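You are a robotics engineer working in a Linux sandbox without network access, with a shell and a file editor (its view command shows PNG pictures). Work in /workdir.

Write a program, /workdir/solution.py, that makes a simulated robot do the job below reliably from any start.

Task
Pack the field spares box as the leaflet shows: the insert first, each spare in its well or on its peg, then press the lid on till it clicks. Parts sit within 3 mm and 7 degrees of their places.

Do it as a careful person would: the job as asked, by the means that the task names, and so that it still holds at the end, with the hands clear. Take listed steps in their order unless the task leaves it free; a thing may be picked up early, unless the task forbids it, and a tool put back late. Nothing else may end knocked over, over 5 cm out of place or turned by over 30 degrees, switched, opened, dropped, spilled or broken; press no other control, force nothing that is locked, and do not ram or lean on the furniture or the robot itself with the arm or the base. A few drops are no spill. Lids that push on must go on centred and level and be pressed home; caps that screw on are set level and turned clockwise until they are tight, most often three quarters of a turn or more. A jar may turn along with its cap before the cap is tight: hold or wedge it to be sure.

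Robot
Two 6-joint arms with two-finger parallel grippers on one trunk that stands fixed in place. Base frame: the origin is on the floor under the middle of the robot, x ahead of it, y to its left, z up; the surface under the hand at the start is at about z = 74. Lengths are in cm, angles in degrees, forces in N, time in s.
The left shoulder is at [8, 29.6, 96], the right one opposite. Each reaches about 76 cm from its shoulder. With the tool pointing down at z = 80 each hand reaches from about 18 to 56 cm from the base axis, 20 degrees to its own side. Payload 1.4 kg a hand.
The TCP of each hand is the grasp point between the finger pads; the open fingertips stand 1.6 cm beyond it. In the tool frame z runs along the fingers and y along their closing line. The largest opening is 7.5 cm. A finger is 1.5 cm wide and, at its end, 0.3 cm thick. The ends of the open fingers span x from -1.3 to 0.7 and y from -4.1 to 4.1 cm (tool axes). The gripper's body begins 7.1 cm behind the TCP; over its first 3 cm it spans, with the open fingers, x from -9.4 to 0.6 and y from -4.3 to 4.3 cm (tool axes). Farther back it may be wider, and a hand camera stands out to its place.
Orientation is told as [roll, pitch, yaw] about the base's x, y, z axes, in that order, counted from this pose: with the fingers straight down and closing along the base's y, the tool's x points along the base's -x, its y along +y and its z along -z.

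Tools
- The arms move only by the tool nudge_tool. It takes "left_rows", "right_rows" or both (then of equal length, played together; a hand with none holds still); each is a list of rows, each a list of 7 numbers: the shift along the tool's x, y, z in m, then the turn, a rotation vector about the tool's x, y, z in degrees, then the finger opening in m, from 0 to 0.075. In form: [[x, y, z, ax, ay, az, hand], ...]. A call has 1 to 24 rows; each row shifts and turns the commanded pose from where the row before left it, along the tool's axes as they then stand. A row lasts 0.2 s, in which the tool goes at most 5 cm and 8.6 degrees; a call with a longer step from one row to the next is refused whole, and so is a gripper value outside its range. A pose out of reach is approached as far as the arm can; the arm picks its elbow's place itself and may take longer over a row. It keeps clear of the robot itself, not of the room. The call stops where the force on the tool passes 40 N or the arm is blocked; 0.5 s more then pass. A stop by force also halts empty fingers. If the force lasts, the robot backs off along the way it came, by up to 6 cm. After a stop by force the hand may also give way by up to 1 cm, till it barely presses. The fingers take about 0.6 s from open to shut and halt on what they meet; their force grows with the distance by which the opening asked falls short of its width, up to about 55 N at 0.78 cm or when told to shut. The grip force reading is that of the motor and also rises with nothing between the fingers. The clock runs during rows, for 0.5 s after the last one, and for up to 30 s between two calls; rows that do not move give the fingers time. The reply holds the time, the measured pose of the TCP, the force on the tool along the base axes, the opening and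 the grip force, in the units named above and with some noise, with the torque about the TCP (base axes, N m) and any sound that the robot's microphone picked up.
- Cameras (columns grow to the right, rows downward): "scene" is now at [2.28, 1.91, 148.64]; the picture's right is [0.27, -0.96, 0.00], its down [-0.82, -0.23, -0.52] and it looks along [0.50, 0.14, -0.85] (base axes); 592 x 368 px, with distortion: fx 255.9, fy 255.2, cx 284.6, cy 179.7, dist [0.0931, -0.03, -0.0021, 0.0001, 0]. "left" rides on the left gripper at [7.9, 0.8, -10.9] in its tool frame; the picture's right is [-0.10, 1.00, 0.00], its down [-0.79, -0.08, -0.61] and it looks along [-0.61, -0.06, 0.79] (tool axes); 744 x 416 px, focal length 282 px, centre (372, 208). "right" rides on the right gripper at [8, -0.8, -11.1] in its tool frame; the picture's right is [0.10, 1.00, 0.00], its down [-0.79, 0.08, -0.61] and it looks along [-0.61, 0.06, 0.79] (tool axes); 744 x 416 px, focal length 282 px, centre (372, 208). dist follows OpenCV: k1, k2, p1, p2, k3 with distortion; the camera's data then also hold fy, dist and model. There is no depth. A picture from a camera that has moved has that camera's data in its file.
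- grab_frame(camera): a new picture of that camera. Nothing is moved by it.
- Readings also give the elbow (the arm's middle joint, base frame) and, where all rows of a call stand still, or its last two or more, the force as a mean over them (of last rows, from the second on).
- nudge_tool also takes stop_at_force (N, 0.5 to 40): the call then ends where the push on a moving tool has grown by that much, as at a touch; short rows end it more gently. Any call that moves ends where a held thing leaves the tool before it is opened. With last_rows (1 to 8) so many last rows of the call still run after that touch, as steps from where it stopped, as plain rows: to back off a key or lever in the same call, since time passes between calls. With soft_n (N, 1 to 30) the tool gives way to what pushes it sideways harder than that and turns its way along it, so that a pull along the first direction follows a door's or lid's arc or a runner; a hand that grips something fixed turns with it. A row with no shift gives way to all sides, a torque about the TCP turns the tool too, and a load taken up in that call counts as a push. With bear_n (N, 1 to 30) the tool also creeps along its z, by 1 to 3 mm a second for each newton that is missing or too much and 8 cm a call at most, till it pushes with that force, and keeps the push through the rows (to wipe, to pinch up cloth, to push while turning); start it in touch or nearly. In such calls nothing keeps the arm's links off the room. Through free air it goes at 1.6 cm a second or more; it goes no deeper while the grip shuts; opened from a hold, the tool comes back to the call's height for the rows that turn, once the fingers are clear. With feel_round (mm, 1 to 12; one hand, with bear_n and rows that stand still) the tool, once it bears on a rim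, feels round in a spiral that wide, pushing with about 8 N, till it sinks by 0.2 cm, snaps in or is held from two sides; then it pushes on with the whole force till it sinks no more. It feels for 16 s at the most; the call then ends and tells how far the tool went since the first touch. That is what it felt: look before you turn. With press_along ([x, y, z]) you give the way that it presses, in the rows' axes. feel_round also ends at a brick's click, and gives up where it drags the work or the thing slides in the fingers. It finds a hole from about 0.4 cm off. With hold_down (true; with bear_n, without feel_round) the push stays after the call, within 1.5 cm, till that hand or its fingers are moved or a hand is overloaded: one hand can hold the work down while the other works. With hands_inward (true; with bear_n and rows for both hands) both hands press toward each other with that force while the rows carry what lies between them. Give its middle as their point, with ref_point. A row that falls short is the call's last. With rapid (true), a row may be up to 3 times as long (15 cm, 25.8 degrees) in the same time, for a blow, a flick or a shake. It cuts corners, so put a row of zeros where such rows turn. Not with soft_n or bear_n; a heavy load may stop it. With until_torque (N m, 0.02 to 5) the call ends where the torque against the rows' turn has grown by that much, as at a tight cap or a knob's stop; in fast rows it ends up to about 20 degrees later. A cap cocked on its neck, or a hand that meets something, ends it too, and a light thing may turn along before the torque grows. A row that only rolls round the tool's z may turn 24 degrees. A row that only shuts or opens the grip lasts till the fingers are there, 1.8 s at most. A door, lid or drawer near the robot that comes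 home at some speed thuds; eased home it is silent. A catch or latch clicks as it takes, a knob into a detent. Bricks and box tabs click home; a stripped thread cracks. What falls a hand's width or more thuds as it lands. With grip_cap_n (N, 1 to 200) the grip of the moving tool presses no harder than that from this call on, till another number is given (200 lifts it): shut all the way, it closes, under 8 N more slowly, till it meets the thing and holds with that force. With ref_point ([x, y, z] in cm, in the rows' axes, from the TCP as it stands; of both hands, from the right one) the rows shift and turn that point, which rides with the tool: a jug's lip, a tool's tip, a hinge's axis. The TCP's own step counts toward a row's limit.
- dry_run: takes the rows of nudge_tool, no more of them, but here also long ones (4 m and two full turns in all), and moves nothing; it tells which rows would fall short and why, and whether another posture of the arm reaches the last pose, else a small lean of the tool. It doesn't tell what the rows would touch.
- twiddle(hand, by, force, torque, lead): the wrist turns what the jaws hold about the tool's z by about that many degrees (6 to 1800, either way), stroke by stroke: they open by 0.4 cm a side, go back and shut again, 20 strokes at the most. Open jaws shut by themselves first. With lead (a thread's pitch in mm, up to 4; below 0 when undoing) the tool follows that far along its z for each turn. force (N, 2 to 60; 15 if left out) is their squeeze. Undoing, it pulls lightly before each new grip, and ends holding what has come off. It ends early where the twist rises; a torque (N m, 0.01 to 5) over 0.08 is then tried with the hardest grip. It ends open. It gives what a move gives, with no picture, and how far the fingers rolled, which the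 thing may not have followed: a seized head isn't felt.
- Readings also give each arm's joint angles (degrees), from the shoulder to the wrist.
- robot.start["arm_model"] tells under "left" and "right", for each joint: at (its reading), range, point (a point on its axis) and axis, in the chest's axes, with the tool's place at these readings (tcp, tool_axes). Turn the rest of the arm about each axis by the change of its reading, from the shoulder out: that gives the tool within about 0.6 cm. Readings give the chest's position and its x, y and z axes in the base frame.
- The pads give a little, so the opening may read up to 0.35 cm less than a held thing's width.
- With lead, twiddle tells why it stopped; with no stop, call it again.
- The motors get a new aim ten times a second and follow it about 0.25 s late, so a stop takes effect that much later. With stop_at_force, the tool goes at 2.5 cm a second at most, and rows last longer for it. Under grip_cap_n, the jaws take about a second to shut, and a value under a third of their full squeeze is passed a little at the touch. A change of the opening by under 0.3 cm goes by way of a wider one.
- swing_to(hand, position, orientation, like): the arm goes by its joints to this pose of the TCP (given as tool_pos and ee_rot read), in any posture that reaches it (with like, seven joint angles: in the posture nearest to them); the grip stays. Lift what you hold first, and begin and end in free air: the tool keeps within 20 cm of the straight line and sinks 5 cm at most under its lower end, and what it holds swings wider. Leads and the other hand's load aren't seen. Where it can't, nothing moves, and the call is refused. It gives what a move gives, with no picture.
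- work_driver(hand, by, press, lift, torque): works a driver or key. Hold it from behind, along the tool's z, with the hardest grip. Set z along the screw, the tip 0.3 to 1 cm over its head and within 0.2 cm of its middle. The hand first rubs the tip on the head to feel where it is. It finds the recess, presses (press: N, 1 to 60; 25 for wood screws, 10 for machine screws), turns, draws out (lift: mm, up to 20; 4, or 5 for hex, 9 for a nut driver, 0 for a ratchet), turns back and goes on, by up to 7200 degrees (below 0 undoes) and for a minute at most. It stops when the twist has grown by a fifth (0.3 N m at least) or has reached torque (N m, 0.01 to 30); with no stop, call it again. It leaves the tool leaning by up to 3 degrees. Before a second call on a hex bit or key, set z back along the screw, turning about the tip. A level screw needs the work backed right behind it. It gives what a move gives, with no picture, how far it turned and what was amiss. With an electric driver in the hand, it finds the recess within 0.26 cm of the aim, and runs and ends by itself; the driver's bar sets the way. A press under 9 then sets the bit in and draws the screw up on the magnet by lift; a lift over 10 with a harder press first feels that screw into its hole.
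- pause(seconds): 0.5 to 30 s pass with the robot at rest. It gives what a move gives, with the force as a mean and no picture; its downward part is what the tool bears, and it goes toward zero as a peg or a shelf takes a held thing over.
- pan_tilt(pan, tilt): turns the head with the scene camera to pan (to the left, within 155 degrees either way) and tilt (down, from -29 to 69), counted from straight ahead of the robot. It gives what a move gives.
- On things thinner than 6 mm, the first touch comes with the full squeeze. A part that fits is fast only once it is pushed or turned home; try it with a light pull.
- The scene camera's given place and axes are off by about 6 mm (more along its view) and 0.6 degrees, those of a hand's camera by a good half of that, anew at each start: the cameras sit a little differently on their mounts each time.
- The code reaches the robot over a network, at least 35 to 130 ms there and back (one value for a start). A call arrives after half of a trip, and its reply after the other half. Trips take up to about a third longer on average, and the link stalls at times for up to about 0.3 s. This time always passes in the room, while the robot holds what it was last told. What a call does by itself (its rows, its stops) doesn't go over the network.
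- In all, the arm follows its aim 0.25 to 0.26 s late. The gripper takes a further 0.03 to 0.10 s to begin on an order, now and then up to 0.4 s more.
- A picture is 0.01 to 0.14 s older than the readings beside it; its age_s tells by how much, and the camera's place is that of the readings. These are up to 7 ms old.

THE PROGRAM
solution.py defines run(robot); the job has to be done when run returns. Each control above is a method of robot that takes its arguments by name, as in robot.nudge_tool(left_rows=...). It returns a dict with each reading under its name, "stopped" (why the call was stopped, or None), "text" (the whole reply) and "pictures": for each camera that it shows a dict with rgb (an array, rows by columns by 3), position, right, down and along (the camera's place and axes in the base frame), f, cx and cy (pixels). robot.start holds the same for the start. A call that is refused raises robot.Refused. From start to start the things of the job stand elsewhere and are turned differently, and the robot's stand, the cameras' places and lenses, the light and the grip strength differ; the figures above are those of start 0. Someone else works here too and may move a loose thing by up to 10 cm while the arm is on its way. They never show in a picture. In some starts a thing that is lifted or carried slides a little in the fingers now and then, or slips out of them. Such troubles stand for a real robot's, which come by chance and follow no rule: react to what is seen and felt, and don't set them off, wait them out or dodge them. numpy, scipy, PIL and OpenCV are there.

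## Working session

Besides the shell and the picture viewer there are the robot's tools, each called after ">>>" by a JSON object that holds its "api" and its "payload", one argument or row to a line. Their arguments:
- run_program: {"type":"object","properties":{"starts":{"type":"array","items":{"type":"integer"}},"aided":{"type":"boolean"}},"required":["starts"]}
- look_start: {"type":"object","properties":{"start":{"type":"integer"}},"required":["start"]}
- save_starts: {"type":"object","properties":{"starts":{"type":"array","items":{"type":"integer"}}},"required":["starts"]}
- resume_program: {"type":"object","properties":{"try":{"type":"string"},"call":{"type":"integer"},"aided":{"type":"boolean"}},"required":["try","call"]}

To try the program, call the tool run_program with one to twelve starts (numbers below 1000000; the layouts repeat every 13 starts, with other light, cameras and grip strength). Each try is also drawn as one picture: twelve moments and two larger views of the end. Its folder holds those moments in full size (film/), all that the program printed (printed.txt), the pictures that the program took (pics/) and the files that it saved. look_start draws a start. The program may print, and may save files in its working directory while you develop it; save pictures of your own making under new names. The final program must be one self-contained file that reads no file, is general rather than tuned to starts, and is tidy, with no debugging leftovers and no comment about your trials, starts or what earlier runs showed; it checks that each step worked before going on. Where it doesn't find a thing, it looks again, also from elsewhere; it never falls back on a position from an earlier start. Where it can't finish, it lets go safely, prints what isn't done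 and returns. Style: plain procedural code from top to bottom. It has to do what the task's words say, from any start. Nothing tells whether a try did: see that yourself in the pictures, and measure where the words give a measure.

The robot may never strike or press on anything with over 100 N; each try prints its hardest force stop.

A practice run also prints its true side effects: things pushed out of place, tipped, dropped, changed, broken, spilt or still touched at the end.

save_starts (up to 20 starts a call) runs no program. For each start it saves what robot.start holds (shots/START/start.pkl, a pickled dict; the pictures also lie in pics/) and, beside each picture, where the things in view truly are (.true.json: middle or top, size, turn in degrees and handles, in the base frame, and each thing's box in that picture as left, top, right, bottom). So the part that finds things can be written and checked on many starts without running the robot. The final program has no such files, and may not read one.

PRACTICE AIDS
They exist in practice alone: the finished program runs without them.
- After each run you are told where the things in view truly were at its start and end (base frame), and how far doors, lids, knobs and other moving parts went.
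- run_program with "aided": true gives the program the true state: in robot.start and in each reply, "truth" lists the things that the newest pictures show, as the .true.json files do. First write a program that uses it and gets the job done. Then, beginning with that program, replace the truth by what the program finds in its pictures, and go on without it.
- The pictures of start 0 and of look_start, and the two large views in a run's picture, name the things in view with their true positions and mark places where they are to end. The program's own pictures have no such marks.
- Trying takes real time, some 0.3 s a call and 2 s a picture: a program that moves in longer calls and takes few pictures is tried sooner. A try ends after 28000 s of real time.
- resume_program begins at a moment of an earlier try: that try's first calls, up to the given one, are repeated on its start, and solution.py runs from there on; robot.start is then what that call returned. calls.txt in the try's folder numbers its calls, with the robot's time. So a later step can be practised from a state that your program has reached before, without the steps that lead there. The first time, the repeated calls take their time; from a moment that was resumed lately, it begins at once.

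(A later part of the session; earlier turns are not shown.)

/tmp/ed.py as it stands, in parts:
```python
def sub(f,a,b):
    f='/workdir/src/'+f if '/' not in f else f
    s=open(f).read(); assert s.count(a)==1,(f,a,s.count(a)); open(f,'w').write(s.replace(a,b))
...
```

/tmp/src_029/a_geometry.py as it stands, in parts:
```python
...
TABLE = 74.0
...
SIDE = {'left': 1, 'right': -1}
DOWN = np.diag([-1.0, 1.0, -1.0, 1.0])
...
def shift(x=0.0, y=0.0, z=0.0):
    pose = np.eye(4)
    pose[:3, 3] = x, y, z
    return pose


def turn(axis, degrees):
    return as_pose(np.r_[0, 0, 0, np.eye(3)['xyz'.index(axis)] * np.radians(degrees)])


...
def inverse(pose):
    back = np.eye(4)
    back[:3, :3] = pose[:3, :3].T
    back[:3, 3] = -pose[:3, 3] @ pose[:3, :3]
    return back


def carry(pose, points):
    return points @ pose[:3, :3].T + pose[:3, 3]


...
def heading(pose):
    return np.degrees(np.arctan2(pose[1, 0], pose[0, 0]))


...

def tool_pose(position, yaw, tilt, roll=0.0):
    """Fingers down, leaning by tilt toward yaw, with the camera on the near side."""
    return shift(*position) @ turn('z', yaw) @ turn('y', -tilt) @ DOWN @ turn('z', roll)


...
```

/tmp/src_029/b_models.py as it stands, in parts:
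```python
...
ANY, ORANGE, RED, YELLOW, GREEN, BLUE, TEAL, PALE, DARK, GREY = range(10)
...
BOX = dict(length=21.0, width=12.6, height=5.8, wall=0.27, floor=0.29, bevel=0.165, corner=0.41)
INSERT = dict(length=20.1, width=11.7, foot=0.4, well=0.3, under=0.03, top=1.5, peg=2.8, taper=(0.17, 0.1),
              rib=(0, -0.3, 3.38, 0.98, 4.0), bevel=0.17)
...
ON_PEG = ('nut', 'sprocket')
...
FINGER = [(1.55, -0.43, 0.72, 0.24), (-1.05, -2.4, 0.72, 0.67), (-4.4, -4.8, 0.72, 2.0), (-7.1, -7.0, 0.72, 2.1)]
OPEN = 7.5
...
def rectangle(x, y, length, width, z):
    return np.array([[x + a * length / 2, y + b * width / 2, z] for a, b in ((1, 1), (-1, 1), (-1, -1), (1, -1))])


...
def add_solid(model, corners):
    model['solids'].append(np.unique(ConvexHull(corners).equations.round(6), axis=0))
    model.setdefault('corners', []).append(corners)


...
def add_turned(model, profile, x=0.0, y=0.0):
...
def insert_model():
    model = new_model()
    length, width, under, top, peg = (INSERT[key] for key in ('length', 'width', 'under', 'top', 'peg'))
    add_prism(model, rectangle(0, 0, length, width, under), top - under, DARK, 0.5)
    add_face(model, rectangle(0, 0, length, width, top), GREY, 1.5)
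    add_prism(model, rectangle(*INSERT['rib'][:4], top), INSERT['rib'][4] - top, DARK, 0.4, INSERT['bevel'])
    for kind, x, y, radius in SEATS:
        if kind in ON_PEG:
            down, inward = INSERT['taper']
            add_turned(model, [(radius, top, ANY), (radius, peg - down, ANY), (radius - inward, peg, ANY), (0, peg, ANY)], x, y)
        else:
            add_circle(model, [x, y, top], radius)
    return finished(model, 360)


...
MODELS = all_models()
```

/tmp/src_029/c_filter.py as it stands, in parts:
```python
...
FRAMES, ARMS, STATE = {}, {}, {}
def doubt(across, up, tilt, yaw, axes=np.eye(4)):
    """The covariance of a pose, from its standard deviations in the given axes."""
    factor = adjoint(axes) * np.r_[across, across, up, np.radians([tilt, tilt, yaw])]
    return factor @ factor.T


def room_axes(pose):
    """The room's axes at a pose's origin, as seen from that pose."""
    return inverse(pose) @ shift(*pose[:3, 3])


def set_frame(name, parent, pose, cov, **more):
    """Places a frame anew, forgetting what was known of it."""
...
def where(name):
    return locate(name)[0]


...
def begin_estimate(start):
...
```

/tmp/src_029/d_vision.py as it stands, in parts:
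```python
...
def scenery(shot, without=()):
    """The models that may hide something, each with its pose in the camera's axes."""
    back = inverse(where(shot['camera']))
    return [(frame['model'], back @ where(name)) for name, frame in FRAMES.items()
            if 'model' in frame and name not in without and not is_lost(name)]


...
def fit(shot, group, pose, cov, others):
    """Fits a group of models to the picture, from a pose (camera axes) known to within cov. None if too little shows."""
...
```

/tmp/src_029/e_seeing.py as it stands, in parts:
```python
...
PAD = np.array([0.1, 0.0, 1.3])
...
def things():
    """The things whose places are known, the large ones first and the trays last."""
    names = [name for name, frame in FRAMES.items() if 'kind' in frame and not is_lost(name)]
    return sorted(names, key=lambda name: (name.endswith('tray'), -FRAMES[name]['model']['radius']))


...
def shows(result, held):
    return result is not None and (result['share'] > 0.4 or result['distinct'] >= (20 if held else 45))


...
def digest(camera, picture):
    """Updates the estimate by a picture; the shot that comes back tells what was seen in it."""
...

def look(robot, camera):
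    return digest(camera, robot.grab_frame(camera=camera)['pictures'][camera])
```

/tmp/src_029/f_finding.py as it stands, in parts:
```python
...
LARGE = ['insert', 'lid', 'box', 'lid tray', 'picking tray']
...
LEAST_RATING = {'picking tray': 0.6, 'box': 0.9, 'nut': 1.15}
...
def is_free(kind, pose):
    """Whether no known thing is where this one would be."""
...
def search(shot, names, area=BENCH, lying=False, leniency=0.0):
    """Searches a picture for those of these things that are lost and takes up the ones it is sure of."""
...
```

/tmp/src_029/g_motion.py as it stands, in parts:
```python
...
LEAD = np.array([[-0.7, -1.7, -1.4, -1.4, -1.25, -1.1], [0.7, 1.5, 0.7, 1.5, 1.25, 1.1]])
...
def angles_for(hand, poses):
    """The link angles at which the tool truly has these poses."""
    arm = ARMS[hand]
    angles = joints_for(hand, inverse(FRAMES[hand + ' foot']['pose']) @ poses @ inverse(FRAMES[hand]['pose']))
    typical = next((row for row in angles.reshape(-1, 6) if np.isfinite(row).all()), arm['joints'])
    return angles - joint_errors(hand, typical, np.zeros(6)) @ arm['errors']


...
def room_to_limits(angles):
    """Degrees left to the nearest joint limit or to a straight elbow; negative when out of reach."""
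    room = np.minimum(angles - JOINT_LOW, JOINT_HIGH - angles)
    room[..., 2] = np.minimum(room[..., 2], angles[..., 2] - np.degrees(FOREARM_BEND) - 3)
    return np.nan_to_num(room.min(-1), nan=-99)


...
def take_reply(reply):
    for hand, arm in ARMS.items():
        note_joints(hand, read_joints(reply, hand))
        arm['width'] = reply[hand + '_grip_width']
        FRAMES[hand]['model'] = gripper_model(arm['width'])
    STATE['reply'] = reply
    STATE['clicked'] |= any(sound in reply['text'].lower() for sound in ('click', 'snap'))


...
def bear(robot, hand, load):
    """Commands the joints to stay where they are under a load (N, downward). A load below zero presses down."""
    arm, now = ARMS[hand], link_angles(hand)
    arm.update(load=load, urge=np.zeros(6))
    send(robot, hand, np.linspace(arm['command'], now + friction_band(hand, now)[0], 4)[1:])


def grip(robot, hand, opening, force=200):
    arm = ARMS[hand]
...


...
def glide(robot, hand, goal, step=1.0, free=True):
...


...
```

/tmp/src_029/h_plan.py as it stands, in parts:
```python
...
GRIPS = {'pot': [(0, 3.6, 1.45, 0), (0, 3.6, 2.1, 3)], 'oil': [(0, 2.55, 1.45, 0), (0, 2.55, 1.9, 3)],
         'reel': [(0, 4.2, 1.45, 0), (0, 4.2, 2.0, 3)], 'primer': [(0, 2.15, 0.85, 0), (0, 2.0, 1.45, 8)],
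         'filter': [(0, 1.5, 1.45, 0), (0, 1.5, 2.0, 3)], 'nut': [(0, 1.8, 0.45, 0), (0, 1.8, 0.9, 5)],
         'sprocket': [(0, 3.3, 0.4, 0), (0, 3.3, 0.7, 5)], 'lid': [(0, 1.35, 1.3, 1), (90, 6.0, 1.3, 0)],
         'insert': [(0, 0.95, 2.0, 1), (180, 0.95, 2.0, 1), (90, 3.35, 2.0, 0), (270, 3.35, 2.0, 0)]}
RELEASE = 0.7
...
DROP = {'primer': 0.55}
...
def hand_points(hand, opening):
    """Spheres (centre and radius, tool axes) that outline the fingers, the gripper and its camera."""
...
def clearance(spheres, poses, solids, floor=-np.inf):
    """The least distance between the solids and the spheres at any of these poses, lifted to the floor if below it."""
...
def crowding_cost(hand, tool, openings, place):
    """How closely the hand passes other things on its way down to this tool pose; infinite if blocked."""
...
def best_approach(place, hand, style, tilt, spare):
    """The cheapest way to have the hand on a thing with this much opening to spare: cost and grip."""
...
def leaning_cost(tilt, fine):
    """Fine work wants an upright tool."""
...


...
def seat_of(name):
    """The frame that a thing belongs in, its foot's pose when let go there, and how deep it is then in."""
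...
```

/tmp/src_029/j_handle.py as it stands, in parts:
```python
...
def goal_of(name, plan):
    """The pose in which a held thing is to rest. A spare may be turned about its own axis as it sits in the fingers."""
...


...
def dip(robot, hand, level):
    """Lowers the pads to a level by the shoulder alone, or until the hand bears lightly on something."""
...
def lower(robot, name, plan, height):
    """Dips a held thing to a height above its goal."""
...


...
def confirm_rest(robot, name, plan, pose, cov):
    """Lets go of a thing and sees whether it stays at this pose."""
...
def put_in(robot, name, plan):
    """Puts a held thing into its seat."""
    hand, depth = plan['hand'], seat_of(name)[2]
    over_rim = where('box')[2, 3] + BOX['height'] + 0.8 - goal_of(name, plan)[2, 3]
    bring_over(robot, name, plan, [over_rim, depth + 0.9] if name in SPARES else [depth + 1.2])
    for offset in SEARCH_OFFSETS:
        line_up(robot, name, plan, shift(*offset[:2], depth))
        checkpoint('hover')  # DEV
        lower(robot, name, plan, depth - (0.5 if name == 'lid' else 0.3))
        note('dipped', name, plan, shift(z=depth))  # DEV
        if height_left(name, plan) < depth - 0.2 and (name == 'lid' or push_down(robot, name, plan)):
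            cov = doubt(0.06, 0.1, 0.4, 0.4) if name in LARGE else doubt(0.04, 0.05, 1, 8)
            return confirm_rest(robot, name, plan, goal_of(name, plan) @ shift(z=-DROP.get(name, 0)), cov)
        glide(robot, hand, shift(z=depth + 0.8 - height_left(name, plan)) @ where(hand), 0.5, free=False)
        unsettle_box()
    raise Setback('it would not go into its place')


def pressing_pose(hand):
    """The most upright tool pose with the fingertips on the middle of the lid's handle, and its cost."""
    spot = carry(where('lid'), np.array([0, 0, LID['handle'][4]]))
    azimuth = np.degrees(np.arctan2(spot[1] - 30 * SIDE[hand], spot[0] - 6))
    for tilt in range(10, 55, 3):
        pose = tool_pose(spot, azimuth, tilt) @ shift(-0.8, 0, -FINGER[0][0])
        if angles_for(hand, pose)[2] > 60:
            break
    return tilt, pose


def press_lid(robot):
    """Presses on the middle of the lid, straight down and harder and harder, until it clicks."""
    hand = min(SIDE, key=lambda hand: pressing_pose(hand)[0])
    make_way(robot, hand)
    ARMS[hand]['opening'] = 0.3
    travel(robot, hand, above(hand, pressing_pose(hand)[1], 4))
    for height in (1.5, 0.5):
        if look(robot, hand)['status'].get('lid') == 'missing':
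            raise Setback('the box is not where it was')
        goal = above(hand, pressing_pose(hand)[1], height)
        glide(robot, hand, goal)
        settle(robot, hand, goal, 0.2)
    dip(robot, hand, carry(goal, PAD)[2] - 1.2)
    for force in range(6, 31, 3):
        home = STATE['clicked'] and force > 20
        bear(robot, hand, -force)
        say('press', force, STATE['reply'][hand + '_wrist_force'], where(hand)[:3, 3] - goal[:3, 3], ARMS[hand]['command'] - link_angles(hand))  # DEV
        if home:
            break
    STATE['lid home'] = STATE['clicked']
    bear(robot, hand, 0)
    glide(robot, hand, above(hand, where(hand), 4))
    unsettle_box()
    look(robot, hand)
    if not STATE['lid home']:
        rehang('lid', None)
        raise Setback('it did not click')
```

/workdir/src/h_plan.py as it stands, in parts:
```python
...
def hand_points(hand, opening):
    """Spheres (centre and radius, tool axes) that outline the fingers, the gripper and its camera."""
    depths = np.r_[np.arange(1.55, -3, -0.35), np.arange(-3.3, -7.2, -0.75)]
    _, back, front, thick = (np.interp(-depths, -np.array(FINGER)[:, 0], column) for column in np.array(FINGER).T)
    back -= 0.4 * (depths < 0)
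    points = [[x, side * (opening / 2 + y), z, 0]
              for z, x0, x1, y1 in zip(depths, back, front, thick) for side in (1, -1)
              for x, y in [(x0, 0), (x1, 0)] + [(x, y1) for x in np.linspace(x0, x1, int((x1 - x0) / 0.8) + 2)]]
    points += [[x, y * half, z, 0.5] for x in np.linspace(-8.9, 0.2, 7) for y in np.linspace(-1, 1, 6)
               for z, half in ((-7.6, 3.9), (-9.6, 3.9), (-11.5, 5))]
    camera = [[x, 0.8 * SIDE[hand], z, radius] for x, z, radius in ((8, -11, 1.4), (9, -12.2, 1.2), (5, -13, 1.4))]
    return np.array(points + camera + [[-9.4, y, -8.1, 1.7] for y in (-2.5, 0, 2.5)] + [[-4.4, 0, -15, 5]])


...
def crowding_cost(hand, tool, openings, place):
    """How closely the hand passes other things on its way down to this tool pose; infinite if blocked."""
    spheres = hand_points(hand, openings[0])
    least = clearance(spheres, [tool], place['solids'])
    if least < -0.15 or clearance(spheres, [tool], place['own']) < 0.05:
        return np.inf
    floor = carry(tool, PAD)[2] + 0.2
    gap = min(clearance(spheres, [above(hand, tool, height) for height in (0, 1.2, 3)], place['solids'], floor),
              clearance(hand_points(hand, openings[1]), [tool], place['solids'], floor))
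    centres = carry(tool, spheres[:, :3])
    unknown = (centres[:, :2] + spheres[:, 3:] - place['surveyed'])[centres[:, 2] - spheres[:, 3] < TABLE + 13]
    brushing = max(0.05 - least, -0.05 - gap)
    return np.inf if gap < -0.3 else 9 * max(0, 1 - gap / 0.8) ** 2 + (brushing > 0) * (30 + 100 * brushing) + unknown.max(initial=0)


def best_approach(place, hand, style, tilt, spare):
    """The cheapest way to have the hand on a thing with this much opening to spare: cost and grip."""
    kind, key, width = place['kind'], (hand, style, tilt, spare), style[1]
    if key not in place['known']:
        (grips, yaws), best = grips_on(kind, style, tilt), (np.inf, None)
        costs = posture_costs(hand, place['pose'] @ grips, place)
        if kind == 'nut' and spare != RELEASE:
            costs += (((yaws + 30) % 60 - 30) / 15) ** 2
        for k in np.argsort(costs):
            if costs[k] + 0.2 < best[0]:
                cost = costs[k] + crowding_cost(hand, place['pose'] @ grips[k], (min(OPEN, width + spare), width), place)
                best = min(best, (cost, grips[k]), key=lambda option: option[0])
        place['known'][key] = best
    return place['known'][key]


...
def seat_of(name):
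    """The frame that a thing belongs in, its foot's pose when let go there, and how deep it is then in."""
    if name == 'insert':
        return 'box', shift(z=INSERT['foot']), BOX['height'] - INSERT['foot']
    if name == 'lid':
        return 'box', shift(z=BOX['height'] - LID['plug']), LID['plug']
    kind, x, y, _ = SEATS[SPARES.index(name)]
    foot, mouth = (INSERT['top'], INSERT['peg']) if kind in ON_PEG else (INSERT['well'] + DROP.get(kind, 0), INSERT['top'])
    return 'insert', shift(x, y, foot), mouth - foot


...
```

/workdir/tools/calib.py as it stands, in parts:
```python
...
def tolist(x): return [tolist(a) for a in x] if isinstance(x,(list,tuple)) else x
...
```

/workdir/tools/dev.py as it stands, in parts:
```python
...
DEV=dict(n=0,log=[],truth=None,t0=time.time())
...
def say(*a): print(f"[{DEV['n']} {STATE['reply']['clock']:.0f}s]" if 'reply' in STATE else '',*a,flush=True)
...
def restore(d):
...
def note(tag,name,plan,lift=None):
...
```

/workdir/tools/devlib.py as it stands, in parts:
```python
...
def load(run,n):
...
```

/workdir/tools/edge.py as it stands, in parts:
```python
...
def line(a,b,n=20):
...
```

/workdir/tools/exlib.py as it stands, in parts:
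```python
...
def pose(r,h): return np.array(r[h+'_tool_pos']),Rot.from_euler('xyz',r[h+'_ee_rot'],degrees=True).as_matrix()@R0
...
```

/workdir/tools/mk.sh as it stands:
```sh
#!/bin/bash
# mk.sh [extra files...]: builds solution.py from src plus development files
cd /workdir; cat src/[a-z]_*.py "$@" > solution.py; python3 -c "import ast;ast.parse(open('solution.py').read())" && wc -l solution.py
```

```bash
cd /workdir; python3 - <<'E'
exec(open('/tmp/ed.py').read())
sub('j_handle.py',"""            cov = doubt(0.06, 0.1, 0.4, 0.4) if""","""            if name == 'lid':
                bear(robot, hand, 0)
                grip(robot, hand, 0, 2)
            cov = doubt(0.06, 0.1, 0.4, 0.4) if""")
sub('j_handle.py',"for height in (1.5, 0.5):","for height in (1.8, 0.8):")
sub('j_handle.py',"dip(robot, hand, carry(goal, PAD)[2] - 1.2)","dip(robot, hand, carry(goal, PAD)[2] - 1.5)")
sub('j_handle.py',"shift(-0.8, 0, -FINGER[0][0])","shift(-0.9, 0, -FINGER[0][0])")
E
cat > ex30.py <<'E'
def tl():
    T={t['name']:t for t in DEV['truth']}; return [(k[:6],T[k]['centre'],T[k]['foot_top_z'],T[k]['tilt']) for k in('spares box lid','field spares box') if k in T]
def main(robot):
    f='029_start25/cp_794_hover' if robot.start['clock']<900 else '027_start15/cp_976_hover'
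    restore(pickle.load(open(f'/workdir/runs/{f}.pkl','rb'))); STATE['reply']=dict(STATE['reply']); STATE['clicked']=False
    plan=STATE['plan']; hand='left'; name='lid'; depth=seat_of(name)[2]
    lower(robot,name,plan,depth-0.5); note('dipped',name,plan,shift(z=depth))
    bear(robot,hand,0); grip(robot,hand,0,2); say('eased',ARMS[hand]['width'],STATE['reply']['left_gripper_force'])
    confirm_rest(robot,name,plan,goal_of(name,plan),doubt(0.06,0.1,0.4,0.4)); say(tl())
    press_lid(robot); say(tl())
E
tools/mk.sh tools/dev.py ex30.py
```

```text
2042 solution.py
```

>>> {"api": "resume_program", "payload": {
  "try": "029_start25",
  "call": 794,
  "aided": true
}}

```text
start 25: the program ran to its end; ended at 909 s after 46 calls; force stops 0; side effects: none; picture: runs/030_start25/film.png
truly, at the start (base frame, cm): field spares box middle [54.4, 26.1, 76.9], turned -89.0 degrees; moulded insert middle [50.4, 51.1, 76.4], turned -90.0 degrees; starter cord reel middle [67.2, 13.0, 75.5], turned 113.0 degrees; fuel filter middle [42.6, 27.5, 75.8], turned -111.0 degrees; fuel filter middle [42.4, 33.9, 75.8], turned -152.0 degrees; mixing oil shot middle [51.0, -1.6, 76.4], turned 178.0 degrees; gear grease pot middle [58.6, 5.7, 76.0], turned -126.0 degrees; fuel primer middle [45.2, 4.6, 75.9], turned 176.0 degrees; rim sprocket middle [70.8, -4.1, 74.6], turned 147.0 degrees; long cover nut middle [41.8, 1.0, 74.8], turned -82.0 degrees; long cover nut middle [36.7, 16.5, 74.8], turned 177.0 degrees; spares box lid middle [64.3, 51.1, 75.7], turned -90.0 degrees
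truly, at the end (base frame, cm): field spares box middle [54.4, 26.2, 76.9], turned -88.0 degrees; spares box lid middle [54.4, 26.2, 80.7], turned -89.0 degrees; field spares leaflet middle [83.0, 23.0, 87.3], turned -90.0 degrees; lid tray middle [57.4, 51.1, 74.6], turned -90.0 degrees; picking tray middle [54.5, -2.5, 74.6], turned -90.0 degrees
[805 874s] dipped miss 3.54 [ 1.69 -0.51 -4.9  -0.04  0.54  0.08] lag [ 0.16  2.52 -0.7  -0.59  0.46  0.18] F [-6.1, 0.5, 5.1] 
[807 876s] eased 5.98 6.6
[807 876s] release 1.5
[809 877s] TEXT None ['heard: snap']
[810 879s] creep 0.01 0.01
[811 880s] creep 0.00 0.01
[812 880s] creep -0.08 0.09
[813 881s] creep 0.06 0.68
[814 882s] creep 0.02 1.21
[816 883s] look left lef:80/0 lid:97/3
[816 883s] rests [-0.13 -0.17  0.56  0.43 -0.07  0.03] true [54.4, 26.2] z79.3 yaw-89.0 tilt0 | est [53.92 26.99 79.27] yaw92.2 tilt0.2
[816 883s] [('spares', [54.4, 26.2, 80.7], [79.3, 82.0], 0), ('field ', [54.4, 26.2, 76.9], [74.0, 79.8], 0)]
[819 888s] look left lef:60/0 lid:108/5
[822 891s] look left lef:60/0 lid:97/5
[832 900s] press 6 [0.2, -0.4, 5.4] [ 0.1   0.01 -0.76] [-0.14  1.88  0.75  0.74 -0.22  0.1 ]
[833 901s] press 9 [-1.2, -0.1, 7.1] [ 0.1   0.07 -0.74] [ 0.02  2.81  1.54  0.96 -0.3   0.06]
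[834 902s] press 12 [-1.2, -0.8, 8.9] [ 0.08  0.07 -0.75] [-0.06  3.86  2.    1.35 -0.39  0.14]
[835 904s] press 15 [0.3, 0.2, 11.8] [ 0.03  0.11 -0.75] [ 0.04  4.94  2.45  1.71 -0.35  0.17]
[836 905s] press 18 [1.0, -0.6, 15.8] [-0.01  0.14 -0.76] [-0.04  5.94  3.03  2.01 -0.54  0.18]
[837 906s] press 21 [-0.6, -0.6, 18.0] [-0.02  0.13 -0.76] [-0.06  6.87  3.75  2.25 -0.61  0.18]
[840 909s] look left lef:60/0 lid:99/2
[840 909s] [('spares', [54.4, 26.2, 80.7], [79.3, 82.0], 0), ('field ', [54.4, 26.2, 76.9], [74.0, 79.8], 0)]
```

```bash
cd /workdir; export OMP_NUM_THREADS=1 OPENBLAS_NUM_THREADS=1; diff -r src /tmp/src_029; python3 - <<'E'
import pickle,glob,re
for f in sorted(glob.glob('runs/02[14679]_start*/calls.pkl')):
    L=pickle.load(open(f,'rb')); seq=[]
    for r in L[-140:]:
        R=r[3]
        if R.get('heard'): seq.append(f"<{r[0]} {R['heard']}>")
        for t in R.get('truth') or []:
            if t['name']=='spares box lid' and 79<t['foot_top_z'][0]<79.6:
                s=f"{t['foot_top_z']}{t['centre'][2]}"
                if not seq or seq[-1]!=s: seq.append(s)
    d=[l for l in open(f.replace('calls.pkl','printed.txt')) if ' dipped ' in l][-1]
    print(f[5:16],*seq,'|',re.search(r'\[([^\]]*)\] lag',d)[1])
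E
```

```text
diff -r src/j_handle.py /tmp/src_029/j_handle.py
237,239d236
<             if name == 'lid':
<                 bear(robot, hand, 0)
<                 grip(robot, hand, 0, 2)
252c249
<         pose = tool_pose(spot, azimuth, tilt) @ shift(-0.9, 0, -FINGER[0][0])
---
>         pose = tool_pose(spot, azimuth, tilt) @ shift(-0.8, 0, -FINGER[0][0])
264c261
<     for height in (1.8, 0.8):
---
>     for height in (1.5, 0.5):
270c267
<     dip(robot, hand, carry(goal, PAD)[2] - 1.5)
---
>     dip(robot, hand, carry(goal, PAD)[2] - 1.2)
021_start0/ [79.5, 82.4]81.0 [79.4, 82.3]80.8 [79.3, 82.3]80.8 [79.3, 82.2]80.8 [79.3, 82.2]80.7 [79.3, 82.0]80.7 [79.3, 82.0]80.6 <1157 snap> [79.2, 81.9]80.6 |  0.71 -0.03 -4.78  0.23  0.83  0.03
021_start4/ [79.3, 82.4]80.8 [79.2, 82.3]80.8 [79.3, 82.0]80.7 [79.3, 82.0]80.6 <1260 snap> [79.2, 81.9]80.6 | -1.46  0.2  -4.02 -0.16  1.38  0.1 
024_start1/ [79.3, 82.4]80.8 [79.3, 82.3]80.8 [79.3, 82.0]80.7 [79.3, 82.0]80.6 <1122 snap> [79.2, 81.9]80.6 | -0.36  0.19 -4.4   0.33  0.86 -0.05
024_start9/ [79.5, 82.6]81.1 [79.3, 82.4]80.8 [79.3, 82.3]80.8 [79.3, 82.0]80.7 [79.3, 82.0]80.6 <982 snap> [79.2, 81.9]80.6 |  0.59  0.52 -3.31 -0.06  0.59 -0.23
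026_start20 [79.3, 82.4]80.8 [79.3, 82.3]80.8 [79.3, 82.4]80.8 [79.3, 82.0]80.7 [79.3, 82.0]80.6 <1013 snap> [79.2, 81.9]80.6 |  0.7   0.43 -3.75  0.44  0.62 -0.02
026_start24 [79.4, 82.4]80.9 [79.3, 82.3]80.8 [79.3, 82.2]80.7 [79.3, 82.0]80.7 [79.3, 82.0]80.6 <1423 snap> [79.2, 81.9]80.6 | -0.63 -1.09 -3.58  0.54  0.76 -0.03
027_start15 [79.3, 82.0]80.7 |  0.41  0.19 -4.8   0.27  0.61  0.12
027_start16 [79.5, 82.5]81.0 [79.3, 82.4]80.9 [79.2, 82.3]80.8 [79.3, 82.0]80.7 [79.3, 82.0]80.6 <965 snap> [79.2, 81.9]80.6 |  0.5  -0.76 -3.96  0.28  1.01 -0.17
027_start18 [79.3, 82.5]80.9 [79.2, 82.4]80.8 [79.3, 82.0]80.7 [79.3, 82.0]80.6 <1302 snap> [79.2, 81.9]80.6 | -0.04  0.05 -3.31  0.45  0.93 -0.06
027_start19 [79.5, 82.5]81.0 [79.4, 82.5]80.9 [79.4, 82.4]80.9 [79.2, 82.2]80.7 [79.3, 82.3]80.8 [79.3, 82.0]80.7 <922 snap> [79.2, 81.9]80.6 | -0.42  0.82 -4.36  0.28  0.75 -0.05
029_start21 [79.5, 82.4]81.0 [79.5, 82.4]80.9 [79.3, 82.2]80.7 [79.3, 82.0]80.7 <890 snap> [79.3, 82.0]80.7 | -0.05 -0.14 -4.51  0.37  0.5   0.25
029_start23 [79.4, 82.5]81.0 [79.3, 82.4]80.9 [79.3, 82.4]80.8 [79.2, 82.4]80.8 [79.2, 82.3]80.8 [79.2, 82.2]80.7 [79.3, 82.0]80.7 [79.3, 82.0]80.6 <816 snap> [79.2, 81.9]80.6 | -0.22 -0.48 -4.46  0.34  0.88 -0.51
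029_start25 [79.5, 82.4]81.0 [79.5, 82.3]80.9 [79.3, 82.2]80.8 [79.3, 82.2]80.7 [79.3, 82.1]80.7 <807 snap> [79.3, 82.0]80.7 |  1.74 -0.37 -4.96 -0.04  0.54  0.09
029_start28 [79.5, 82.3]80.9 [79.3, 82.1]80.7 [79.3, 82.0]80.7 <889 snap> [79.2, 81.9]80.6 |  0.75  1.32 -4.8   0.28  0.66  0.11
```

```bash
cd /workdir; cat > ex30.py <<'E'
def tl():
    T={t['name']:t for t in DEV['truth']}; return [(T[k]['centre'],T[k]['foot_top_z']) for k in('spares box lid','field spares box') if k in T]
def main(robot):
    f='029_start25/cp_794_hover' if robot.start['clock']<900 else '027_start15/cp_976_hover'
    restore(pickle.load(open(f'/workdir/runs/{f}.pkl','rb'))); STATE['reply']=dict(STATE['reply']); STATE['clicked']=False
    plan=STATE['plan']; hand='left'; name='lid'; depth=seat_of(name)[2]
    lower(robot,name,plan,depth-0.5); note('dipped',name,plan,shift(z=depth))
    for k in range(4):
        grip(robot,hand,0,1); robot.grab_frame(camera='left'); say('eased',ARMS[hand]['width'],STATE['reply']['left_gripper_force'],where(hand)[:3,3],tl())
    bear(robot,hand,0); robot.grab_frame(camera='left'); say('bear0',where(hand)[:3,3],tl())
    confirm_rest(robot,name,plan,goal_of(name,plan),doubt(0.06,0.1,0.4,0.4)); say(tl())
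    press_lid(robot); say(tl())
E
tools/mk.sh tools/dev.py ex30.py
```

```text
2044 solution.py
```

>>> {"api": "resume_program", "payload": {
  "try": "029_start25",
  "call": 794,
  "aided": true
}}

```text
start 25: the program ran to its end; ended at 922 s after 61 calls; force stops 0; side effects: none; picture: runs/031_start25/film.png
truly, at the start (base frame, cm): field spares box middle [54.4, 26.1, 76.9], turned -89.0 degrees; moulded insert middle [50.4, 51.1, 76.4], turned -90.0 degrees; starter cord reel middle [67.2, 13.0, 75.5], turned 113.0 degrees; fuel filter middle [42.6, 27.5, 75.8], turned -111.0 degrees; fuel filter middle [42.4, 33.9, 75.8], turned -152.0 degrees; mixing oil shot middle [51.0, -1.6, 76.4], turned 178.0 degrees; gear grease pot middle [58.6, 5.7, 76.0], turned -126.0 degrees; fuel primer middle [45.2, 4.6, 75.9], turned 176.0 degrees; rim sprocket middle [70.8, -4.1, 74.6], turned 147.0 degrees; long cover nut middle [41.8, 1.0, 74.8], turned -82.0 degrees; long cover nut middle [36.7, 16.5, 74.8], turned 177.0 degrees; spares box lid middle [64.3, 51.1, 75.7], turned -90.0 degrees
truly, at the end (base frame, cm): field spares box middle [54.4, 26.2, 76.9], turned -88.0 degrees; spares box lid middle [54.5, 26.2, 80.7], turned -89.0 degrees; lid tray middle [57.4, 51.1, 74.6], turned -90.0 degrees; field spares leaflet middle [83.0, 23.0, 87.3], turned -90.0 degrees; picking tray middle [54.5, -2.5, 74.6], turned -90.0 degrees
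[805 873s] dipped miss 3.64 [ 1.83 -0.63 -4.71 -0.03  0.5   0.15] lag [ 0.13  2.53 -0.68 -0.6   0.38  0.12] F [-5.2, -0.3, 4.8] 
[807 875s] eased 6.01 5.4 [53.18 27.   82.07] [([54.4, 26.2, 80.7], [79.3, 82.0]), ([54.4, 26.2, 76.9], [74.0, 79.8])]
[809 877s] eased 6.01 5.5 [53.2  27.   82.06] [([54.4, 26.2, 80.7], [79.3, 82.0]), ([54.4, 26.2, 76.9], [74.0, 79.8])]
[811 879s] eased 6.01 5.7 [53.21 27.05 82.06] [([54.5, 26.2, 80.7], [79.3, 82.0]), ([54.4, 26.2, 76.9], [74.0, 79.8])]
[813 880s] eased 6.01 5.7 [53.2  27.   82.05] [([54.5, 26.2, 80.7], [79.3, 82.0]), ([54.4, 26.2, 76.9], [74.0, 79.8])]
[815 882s] bear0 [53.22 26.95 82.02] [([54.5, 26.2, 80.7], [79.3, 82.0]), ([54.4, 26.2, 76.9], [74.0, 79.8])]
[815 882s] release 1.5
[817 884s] TEXT None ['heard: snap']
[818 886s] creep 0.07 0.02
[819 887s] creep 0.04 0.01
[820 888s] creep -0.03 0.20
[821 889s] creep -0.02 0.55
[822 889s] creep 0.02 1.11
[824 891s] look left lef:80/0 lid:94/3
[824 891s] rests [-0.04 -0.25  0.63  0.37 -0.03  0.09] true [54.5, 26.2] z79.3 yaw-89.0 tilt0 | est [53.98 27.06 79.27] yaw92.4 tilt0.2
[824 891s] [([54.5, 26.2, 80.7], [79.3, 82.0]), ([54.4, 26.2, 76.9], [74.0, 79.8])]
[827 895s] look left lef:60/0 lid:108/8
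[836 903s] look left lef:70/0 lid:98/2
[847 913s] press 6 [-1.0, -0.1, 4.5] [-0.35 -0.05 -0.77] [ 0.03  1.73  0.82  0.65 -0.04  0.12]
[848 914s] press 9 [-1.3, -0.1, 6.7] [-0.37 -0.07 -0.75] [-0.05  2.78  1.39  0.91 -0.18  0.07]
[849 916s] press 12 [-1.8, 0.6, 8.3] [-0.4  -0.07 -0.77] [-0.03  3.82  1.82  1.27 -0.23  0.08]
[850 917s] press 15 [0.6, 0.3, 11.6] [-0.44 -0.01 -0.77] [ 0.04  4.84  2.36  1.51 -0.3   0.08]
[851 918s] press 18 [-0.8, 0.7, 15.6] [-0.45  0.09 -0.76] [ 0.1   5.79  3.06  1.7  -0.27  0.23]
[852 919s] press 21 [0.0, -0.3, 17.8] [-0.47  0.03 -0.76] [-0.13  6.82  3.56  2.02 -0.47  0.12]
[855 922s] look left lef:60/0 lid:108/1
[855 922s] [([54.5, 26.2, 80.7], [79.3, 82.0]), ([54.4, 26.2, 76.9], [74.0, 79.8])]
```

```bash
cd /workdir; export OMP_NUM_THREADS=1 OPENBLAS_NUM_THREADS=1; python3 - <<'E'
exec(open('/tmp/ed.py').read())
sub('j_handle.py',"""            if name == 'lid':
                bear(robot, hand, 0)
                grip(robot, hand, 0, 2)
""","")
sub('e_seeing.py',"""def look(robot, camera):
    return digest(camera, robot.grab_frame(camera=camera)['pictures'][camera])
""","""def listen(reply):
    STATE['clicked'] |= any(sound in reply['text'].lower() for sound in ('click', 'snap'))


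def look(robot, camera):
    reply = robot.grab_frame(camera=camera)
    listen(reply)
    return digest(camera, reply['pictures'][camera])
""")
sub('g_motion.py',"""    STATE['clicked'] |= any(sound in reply['text'].lower() for sound in ('click', 'snap'))
""","""    listen(reply)
""")
E
cat > tools/clean.sh <<'E'
#!/bin/bash
# clean.sh OUT: the final program, without development lines
cd /workdir; python3 - "$1" <<'P'
import glob,re,sys
parts=[''.join(l for l in open(f) if not l.rstrip().endswith('# DEV')).strip('\n') for f in sorted(glob.glob('src/[a-z]_*.py'))]
open(sys.argv[1],'w').write('\n\n\n'.join(parts)+'\n')
P
wc -l $1
E
chmod +x tools/clean.sh; tools/clean.sh /tmp/clean.py
python3 - <<'E'
import ast,re,collections
s=open('/tmp/clean.py').read(); t=ast.parse(s)
names=[n.name for n in t.body if isinstance(n,(ast.FunctionDef,ast.ClassDef))]
for n in t.body:
    if isinstance(n,ast.Assign):
        for x in ast.walk(n.targets[0]):
            if isinstance(x,ast.Name): names.append(x.id)
uses=collections.Counter(x.id for x in ast.walk(t) if isinstance(x,ast.Name) and isinstance(x.ctx,ast.Load))
print('unused',[n for n in names if not uses[n]]); print('dups',[n for n,c in collections.Counter(names).items() if c>1])
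import builtins
for f in t.body:
    if isinstance(f,ast.FunctionDef):
        st={x.id for x in ast.walk(f) if isinstance(x,ast.Name) and isinstance(x.ctx,ast.Store)}|{a.arg for x in ast.walk(f) if isinstance(x,ast.arguments) for a in x.args+([x.vararg] if x.vararg else [])+([x.kwarg] if x.kwarg else [])}|{x.name for x in ast.walk(f) if isinstance(x,ast.ExceptHandler)}
        ld={x.id for x in ast.walk(f) if isinstance(x,ast.Name) and isinstance(x.ctx,ast.Load)}
        if st-ld-{'_'}: print('unused local',f.name,st-ld-{'_'})
        und=ld-st-set(names)-set(dir(builtins))-{'np','cv2','functools','itertools','Rotation','ConvexHull'}
        if und: print('undefined',f.name,und)
        if st&set(names): print('shadow',f.name,st&set(names))
        # default parameters never passed
        nd=len(f.args.defaults)
        for i,a in enumerate(f.args.args):
            if i>=len(f.args.args)-nd:
                calls=[c for c in ast.walk(t) if isinstance(c,ast.Call) and isinstance(c.func,ast.Name) and c.func.id==f.name]
                if not any(len(c.args)>i or any(isinstance(q,ast.Starred) for q in c.args) or any(k.arg==a.arg for k in c.keywords) for c in calls): print('never passed',f.name,a.arg)
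L=s.split('\n'); print(collections.Counter(min(len(l)//5*5,140) for l in L if len(l)>115))
E
python3 - <<'E'
exec(open('/workdir/tools/lib.py').read())
begin_estimate(pickle.load(open('shots/0/start.pkl','rb')))
bad=[]
for x in np.arange(26,69,3):
  for y in np.arange(-50,56,3):
    spot=np.array([x,y]); hand='left' if y>0 else 'right'
    az=np.degrees(np.arctan2(spot[1]-30*SIDE[hand],spot[0]-6))
    poses=[tool_pose((*spot,TABLE),az,t)@shift(1.4,0,-17) for t in range(8,50,8)]
    if max(room_to_limits(angles_for(hand,p)) for p in poses)<=5: bad.append((int(x),int(y)))
print('unreachable views',bad)
E
```

```text
1942 /tmp/clean.py
unused ['run']
dups []
never passed tool_pose roll
shadow shown_points {'others'}
shadow outlook {'others'}
shadow edge_scores {'view'}
shadow colour_scores {'view'}
shadow rough_step {'view'}
shadow nearest_edges {'view'}
shadow fit {'view', 'others'}
shadow guesses {'view'}
Counter({120: 22, 115: 7, 125: 6, 130: 1})
unreachable views []
```

```bash
cd /workdir; python3 - <<'E'
import re
exec(open('/tmp/ed.py').read())
sub('a_geometry.py',"def tool_pose(position, yaw, tilt, roll=0.0):","def tool_pose(position, yaw, tilt):")
sub('a_geometry.py'," @ DOWN @ turn('z', roll)"," @ DOWN")
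for f in ('h_plan.py','j_handle.py','k_job.py'):
    s=open('src/'+f).read(); s=re.sub(r'\bothers\(','all_but(',s); s=re.sub(r'(?<![a-z_])view\(robot','look_at(robot',s); open('src/'+f,'w').write(s)
sub('h_plan.py','''def all_but(*names):
    """The models of all things but these, each with its pose."""
    return [(FRAMES[name]['model'], where(name)) for name in things() if name not in names]''','''def all_but(name):
    """The models of all other things, each with its pose."""
    return [(FRAMES[other]['model'], where(other)) for other in things() if other != name]''')
E
grep -n "all_but\|look_at" src/* | cut -c1-110 | head -20; awk 'length>120 && !/# DEV/ {print FILENAME":"FNR": "$0}' src/*
```

```text
src/h_plan.py:36:def all_but(name):
src/h_plan.py:158:    kind, placed = FRAMES[name]['kind'], all_but(name)
src/h_plan.py:232:    source, ways = site(kind, where(name), all_but(name)), []
src/h_plan.py:234:        target = site(kind, where(parent) @ seat @ turn('z', yaw), all_but(name))
src/h_plan.py:253:    back = site(kind, plan['source'], all_but(name))
src/j_handle.py:187:    tool, solids = where(plan['hand']), solids_near(where(name)[:3, 3], all_but(name))
src/k_job.py:11:def look_at(robot, spot):
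src/k_job.py:73:            shot = look_at(robot, spot)
src/k_job.py:88:        search(look_at(robot, spot), SPARES)
src/k_job.py:97:        status = look_at(robot, where('box')[:2, 3] + step)['status']
src/b_models.py:24:     'oil': [(1.3, 0.1, RED), (1.29, 2.71, RED), (1.16, 2.85, RED), (0.85, 3.12, PALE), (0.83, 4.0, PALE), (0, 4.0, ANY)],
src/b_models.py:160:             add_turned(model, [(radius, top, ANY), (radius, peg - down, ANY), (radius - inward, peg, ANY), (0, peg, ANY)], x, y)
src/b_models.py:171:     add_solid(model, np.vstack([rectangle(0, 0, length - 2 * BOX['wall'], width - 2 * BOX['wall'], z) for z in (0, under)]))
src/b_models.py:210:     return np.array([[[x, side * (opening / 2 + y), z] for x, y in ((back, 0), (front, 0), (front, thick), (back, thick))]
src/d_vision.py:28:         maps = cv2.initUndistortRectifyMap(lens, np.array(picture['dist'], float), None, lens, rgb.shape[1::-1], cv2.CV_32F)
src/d_vision.py:191:     """Fits a group of models to the picture, from a pose (camera axes) known to within cov. None if too little shows."""
src/e_seeing.py:44:     return result['edge_match'] * (result['colour_match'] > 0.3 or result['edge_match'] > 0.7 or len(result['spots']) < 6)
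src/f_finding.py:107:             result = fit(shot, [(model, np.eye(4))], camera @ pose, doubt(*spread_of_guess, room_axes(pose)), scenery(shot))
src/f_finding.py:130:         if wanted and candidate['rating'] > LEAST_RATING.get(kind, 1.0) - leniency and is_free(kind, candidate['guess']):
src/g_motion.py:77:     arm['lead'] = np.clip(arm['lead'] + surplus * np.abs(ways) * (0.2 + 0.1 * np.outer([-1, 1], ways)), LEAD - 1.2, LEAD + 1.2)
src/g_motion.py:81:     """Sets the command outright, as rows add up their errors and a stop leaves it unknown. By default the arm stays put."""
src/g_motion.py:87:     take_reply(robot.swing_to(hand=hand, position=pose[:3, 3].tolist(), like=list(STATE['reply'][hand + '_joint angles']),
src/g_motion.py:171:     """Link angles for a tool pose. Wrist joints that are nearly right stay put; the others keep a point of the tool true."""
src/g_motion.py:197:     """Lifts the pads straight up from a tool pose with the wrist held still, in steps so short that they keep to the line."""
src/h_plan.py:99:     costs = 2 * (1 - room / 14).clip(0) ** 2 + (angles[0, :, 5] / 110) ** 2 + straightness.clip(0) + (4 - off_trunk).clip(0)
src/h_plan.py:116:     return np.inf if gap < -0.3 else 9 * max(0, 1 - gap / 0.8) ** 2 + (brushing > 0) * (30 + 100 * brushing) + unknown.max(initial=0)
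src/h_plan.py:129:                 cost = costs[k] + crowding_cost(hand, place['pose'] @ grips[k], (min(OPEN, width + spare), width), place)
src/h_plan.py:151:             best = dict(cost=cost, hand=hand, tilt=tilt, style=style, width=style[1], opening=min(OPEN, style[1] + spare),
src/h_plan.py:202:     foot, mouth = (INSERT['top'], INSERT['peg']) if kind in ON_PEG else (INSERT['well'] + DROP.get(kind, 0), INSERT['top'])
src/h_plan.py:223:                 best = min(best, leaning_cost(tilt, True) + best_approach(seat, hand, GRIPS[seat['kind']][0], tilt, RELEASE)[0])
src/j_handle.py:94:     glide(robot, hand, max((over @ shift(y=y) for y in (7, -7)), key=lambda pose: room_to_limits(angles_for(hand, pose))))
src/j_handle.py:189:     gaps = [clearance(hand_points(plan['hand'], opening), [tool], solids, carry(tool, PAD)[2] + 0.4) for opening in openings]
src/k_job.py:7: MORE_VIEWS = [(28, 25), (48, 32), (66, 25), (66, 4), (48, 4), (28, 4), (28, -10), (28, -25), (48, -30), (66, -22), (66, -6)]
src/k_job.py:39:         set_frame('lid tray', None, shift(*middle, TABLE) @ turn('z', heading(where('insert'))), doubt(0.5, 0.02, 0.1, 2),
src/k_job.py:59:         set_frame(name, parent, seat, doubt(0.06, 0.1, 0.5, 0.5) if name in LARGE else doubt(0.04, 0.05, 1, 20), lost=False)
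```

```bash
cd /workdir; export OMP_NUM_THREADS=1 OPENBLAS_NUM_THREADS=1; python3 - <<'E'
exec(open('/tmp/ed.py').read())
sub('b_models.py',"(0.85, 3.12, PALE), (0.83, 4.0, PALE), (0, 4.0, ANY)],","(0.85, 3.12, PALE), (0.83, 4.0, PALE),\n            (0, 4.0, ANY)],")
sub('b_models.py',"""            add_turned(model, [(radius, top, ANY), (radius, peg - down, ANY), (radius - inward, peg, ANY), (0, peg, ANY)], x, y)
""","""            profile = [(radius, top, ANY), (radius, peg - down, ANY), (radius - inward, peg, ANY), (0, peg, ANY)]
            add_turned(model, profile, x, y)
""")
sub('b_models.py',"""    add_solid(model, np.vstack([rectangle(0, 0, length - 2 * BOX['wall'], width - 2 * BOX['wall'], z) for z in (0, under)]))
""","""    plug = rectangle(0, 0, length - 2 * BOX['wall'], width - 2 * BOX['wall'], 0)
    add_solid(model, np.r_[plug, plug + [0, 0, under]])
""")
sub('b_models.py',"""    return np.array([[[x, side * (opening / 2 + y), z] for x, y in ((back, 0), (front, 0), (front, thick), (back, thick))]
""","""    return np.array([[[x, side * (opening / 2 + y), z]
                      for x, y in ((back, 0), (front, 0), (front, thick), (back, thick))]
""")
sub('d_vision.py',"""        maps = cv2.initUndistortRectifyMap(lens, np.array(picture['dist'], float), None, lens, rgb.shape[1::-1], cv2.CV_32F)
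""","""        distortion = np.array(picture['dist'], float)
        maps = cv2.initUndistortRectifyMap(lens, distortion, None, lens, rgb.shape[1::-1], cv2.CV_32F)
""")
sub('d_vision.py','known to within cov. None if too little shows."""','known to within cov.\n    Gives None if too little of it shows."""')
sub('e_seeing.py',"""    return result['edge_match'] * (result['colour_match'] > 0.3 or result['edge_match'] > 0.7 or len(result['spots']) < 6)
""","""    colours_agree = result['colour_match'] > 0.3 or len(result['spots']) < 6
    return result['edge_match'] * (colours_agree or result['edge_match'] > 0.7)
""")
sub('f_finding.py',"""            result = fit(shot, [(model, np.eye(4))], camera @ pose, doubt(*spread_of_guess, room_axes(pose)), scenery(shot))
""","""            cov = doubt(*spread_of_guess, room_axes(pose))
            result = fit(shot, [(model, np.eye(4))], camera @ pose, cov, scenery(shot))
""")
sub('f_finding.py',"""        if wanted and candidate['rating'] > LEAST_RATING.get(kind, 1.0) - leniency and is_free(kind, candidate['guess']):
""","""        sure = candidate['rating'] > LEAST_RATING.get(kind, 1.0) - leniency
        if wanted and sure and is_free(kind, candidate['guess']):
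""")
sub('g_motion.py',"""    arm['lead'] = np.clip(arm['lead'] + surplus * np.abs(ways) * (0.2 + 0.1 * np.outer([-1, 1], ways)), LEAD - 1.2, LEAD + 1.2)
""","""    rates = np.abs(ways) * (0.2 + 0.1 * np.outer([-1, 1], ways))
    arm['lead'] = np.clip(arm['lead'] + surplus * rates, LEAD - 1.2, LEAD + 1.2)
""")
sub('g_motion.py','a stop leaves it unknown. By default the arm stays put."""','a stop leaves it unknown.\n    By default the arm stays put."""')
sub('g_motion.py',"""    take_reply(robot.swing_to(hand=hand, position=pose[:3, 3].tolist(), like=list(STATE['reply'][hand + '_joint angles']),
                              orientation=Rotation.from_matrix((pose @ DOWN)[:3, :3]).as_euler('xyz', True).tolist()))
""","""    orientation = Rotation.from_matrix((pose @ DOWN)[:3, :3]).as_euler('xyz', True)
    take_reply(robot.swing_to(hand=hand, position=pose[:3, 3].tolist(), orientation=orientation.tolist(),
                              like=list(STATE['reply'][hand + '_joint angles'])))
""")
sub('g_motion.py','Wrist joints that are nearly right stay put; the others keep a point of the tool true."""','Wrist joints that are nearly right stay put;\n    the others keep a point of the tool true."""')
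sub('g_motion.py','with the wrist held still, in steps so short that they keep to the line."""','with the wrist held still,\n    in steps so short that they keep to the line."""')
sub('h_plan.py',"""    costs = 2 * (1 - room / 14).clip(0) ** 2 + (angles[0, :, 5] / 110) ** 2 + straightness.clip(0) + (4 - off_trunk).clip(0)
""","""    cramped = 2 * (1 - room / 14).clip(0) ** 2 + (angles[0, :, 5] / 110) ** 2
    costs = cramped + straightness.clip(0) + (4 - off_trunk).clip(0)
""")
sub('h_plan.py',"""    centres = carry(tool, spheres[:, :3])
    unknown""","""    if gap < -0.3:
        return np.inf
    centres = carry(tool, spheres[:, :3])
    unknown""")
sub('h_plan.py',"return np.inf if gap < -0.3 else 9 * max","return 9 * max")
sub('h_plan.py',"""                cost = costs[k] + crowding_cost(hand, place['pose'] @ grips[k], (min(OPEN, width + spare), width), place)
""","""                cost = costs[k] + crowding_cost(hand, place['pose'] @ grips[k], openings, place)
""")
sub('h_plan.py',"""    kind, key, width = place['kind'], (hand, style, tilt, spare), style[1]
""","""    kind, key = place['kind'], (hand, style, tilt, spare)
    openings = min(OPEN, style[1] + spare), style[1]
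""")
sub('h_plan.py',"""            best = dict(cost=cost, hand=hand, tilt=tilt, style=style, width=style[1], opening=min(OPEN, style[1] + spare),
                        pick=pick, source=source['pose'], target=target['pose'] @ place @ inverse(pick))
""","""            best = dict(cost=cost, hand=hand, tilt=tilt, style=style, pick=pick,
                        width=style[1], opening=min(OPEN, style[1] + spare),
                        source=source['pose'], target=target['pose'] @ place @ inverse(pick))
""")
sub('h_plan.py',"""    foot, mouth = (INSERT['top'], INSERT['peg']) if kind in ON_PEG else (INSERT['well'] + DROP.get(kind, 0), INSERT['top'])
    return 'insert', shift(x, y, foot), mouth - foot
""","""    if kind in ON_PEG:
        return 'insert', shift(x, y, INSERT['top']), INSERT['peg'] - INSERT['top']
    foot = INSERT['well'] + DROP.get(kind, 0)
    return 'insert', shift(x, y, foot), INSERT['top'] - foot
""")
sub('h_plan.py',"""                best = min(best, leaning_cost(tilt, True) + best_approach(seat, hand, GRIPS[seat['kind']][0], tilt, RELEASE)[0])
""","""                cost, _ = best_approach(seat, hand, GRIPS[seat['kind']][0], tilt, RELEASE)
                best = min(best, leaning_cost(tilt, True) + cost)
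""")
sub('j_handle.py',"""    glide(robot, hand, max((over @ shift(y=y) for y in (7, -7)), key=lambda pose: room_to_limits(angles_for(hand, pose))))
""","""    aside = max((over @ shift(y=y) for y in (7, -7)), key=lambda pose: room_to_limits(angles_for(hand, pose)))
    glide(robot, hand, aside)
""")
sub('j_handle.py',"""    gaps = [clearance(hand_points(plan['hand'], opening), [tool], solids, carry(tool, PAD)[2] + 0.4) for opening in openings]
""","""    floor = carry(tool, PAD)[2] + 0.4
    gaps = [clearance(hand_points(plan['hand'], opening), [tool], solids, floor) for opening in openings]
""")
sub('k_job.py',"(28, -10), (28, -25), (48, -30), (66, -22), (66, -6)]","\n              (28, -10), (28, -25), (48, -30), (66, -22), (66, -6)]")
sub('k_job.py',"(28, 4), \n","(28, 4),\n")
sub('k_job.py',"""        set_frame('lid tray', None, shift(*middle, TABLE) @ turn('z', heading(where('insert'))), doubt(0.5, 0.02, 0.1, 2),
                  model=MODELS['lid tray'], kind='lid tray')
""","""        pose = shift(*middle, TABLE) @ turn('z', heading(where('insert')))
        set_frame('lid tray', None, pose, doubt(0.5, 0.02, 0.1, 2), model=MODELS['lid tray'], kind='lid tray')
""")
sub('k_job.py',"""        set_frame(name, parent, seat, doubt(0.06, 0.1, 0.5, 0.5) if name in LARGE else doubt(0.04, 0.05, 1, 20), lost=False)
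""","""        cov = doubt(0.06, 0.1, 0.5, 0.5) if name in LARGE else doubt(0.04, 0.05, 1, 20)
        set_frame(name, parent, seat, cov, lost=False)
""")
sub('h_plan.py','''    """Spheres (centre and radius, tool axes) that outline the fingers, the gripper and its camera."""
''','''    """Spheres (centre and radius, tool axes) that outline the fingers, with a margin behind them,
    the gripper and its camera."""
''')
E
awk 'length>120 && !/# DEV/ {print FILENAME":"FNR": "$0}' src/*; grep -n "others(\|[^_]view(" tools/dev.py tools/devlib.py tools/plan_test.py; python3 tools/plan_test.py 0 8; head -1 /tmp/plan_a.txt; sed -n 2p /tmp/plan_b.txt; tools/mk.sh tools/dev.py; cp -r src /tmp/src_032
```

```text
0 8s 15 14 ins:l16/1 pot:r55/13(38,-0)>l36/7 oil:l42/7 ree:l47/9 pri:r53/6(33,-0)>l16/1 fil:l-8/2 fil:r16/6(33,-5)>l8/3 nut:l8/2 nut:r0/7(28,-5)>l0/4 spr:l24/5 lid:l36/5
8 7s 15 14 ins:l16/2 pot:l51/14 oil:r8/5(33,-10)>l24/2 ree:r47/11(33,15)>l-8/7 pri:l16/1 fil:l36/8(33,0)>l0/3 fil:r0/6(33,0)>l8/3 nut:l16/4 nut:l30/6 spr:l30/6 lid:l30/4
0 9s 15 14 ins:l16/1 pot:r55/13(38,-0)>l36/7 oil:l42/7 ree:l47/9 pri:r53/6(33,-0)>l16/1 fil:l-8/2 fil:r16/6(33,-5)>l8/3 nut:l8/2 nut:r0/7(28,-5)>l0/4 spr:l24/5 lid:l36/5
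8 8s 15 14 ins:l16/2 pot:l51/14 oil:r8/5(33,-10)>l24/2 ree:r47/11(33,15)>l-8/7 pri:l16/1 fil:l36/8(33,0)>l0/3 fil:r0/6(33,0)>l8/3 nut:l16/4 nut:l30/6 spr:l30/6 lid:l30/4
2062 solution.py
```

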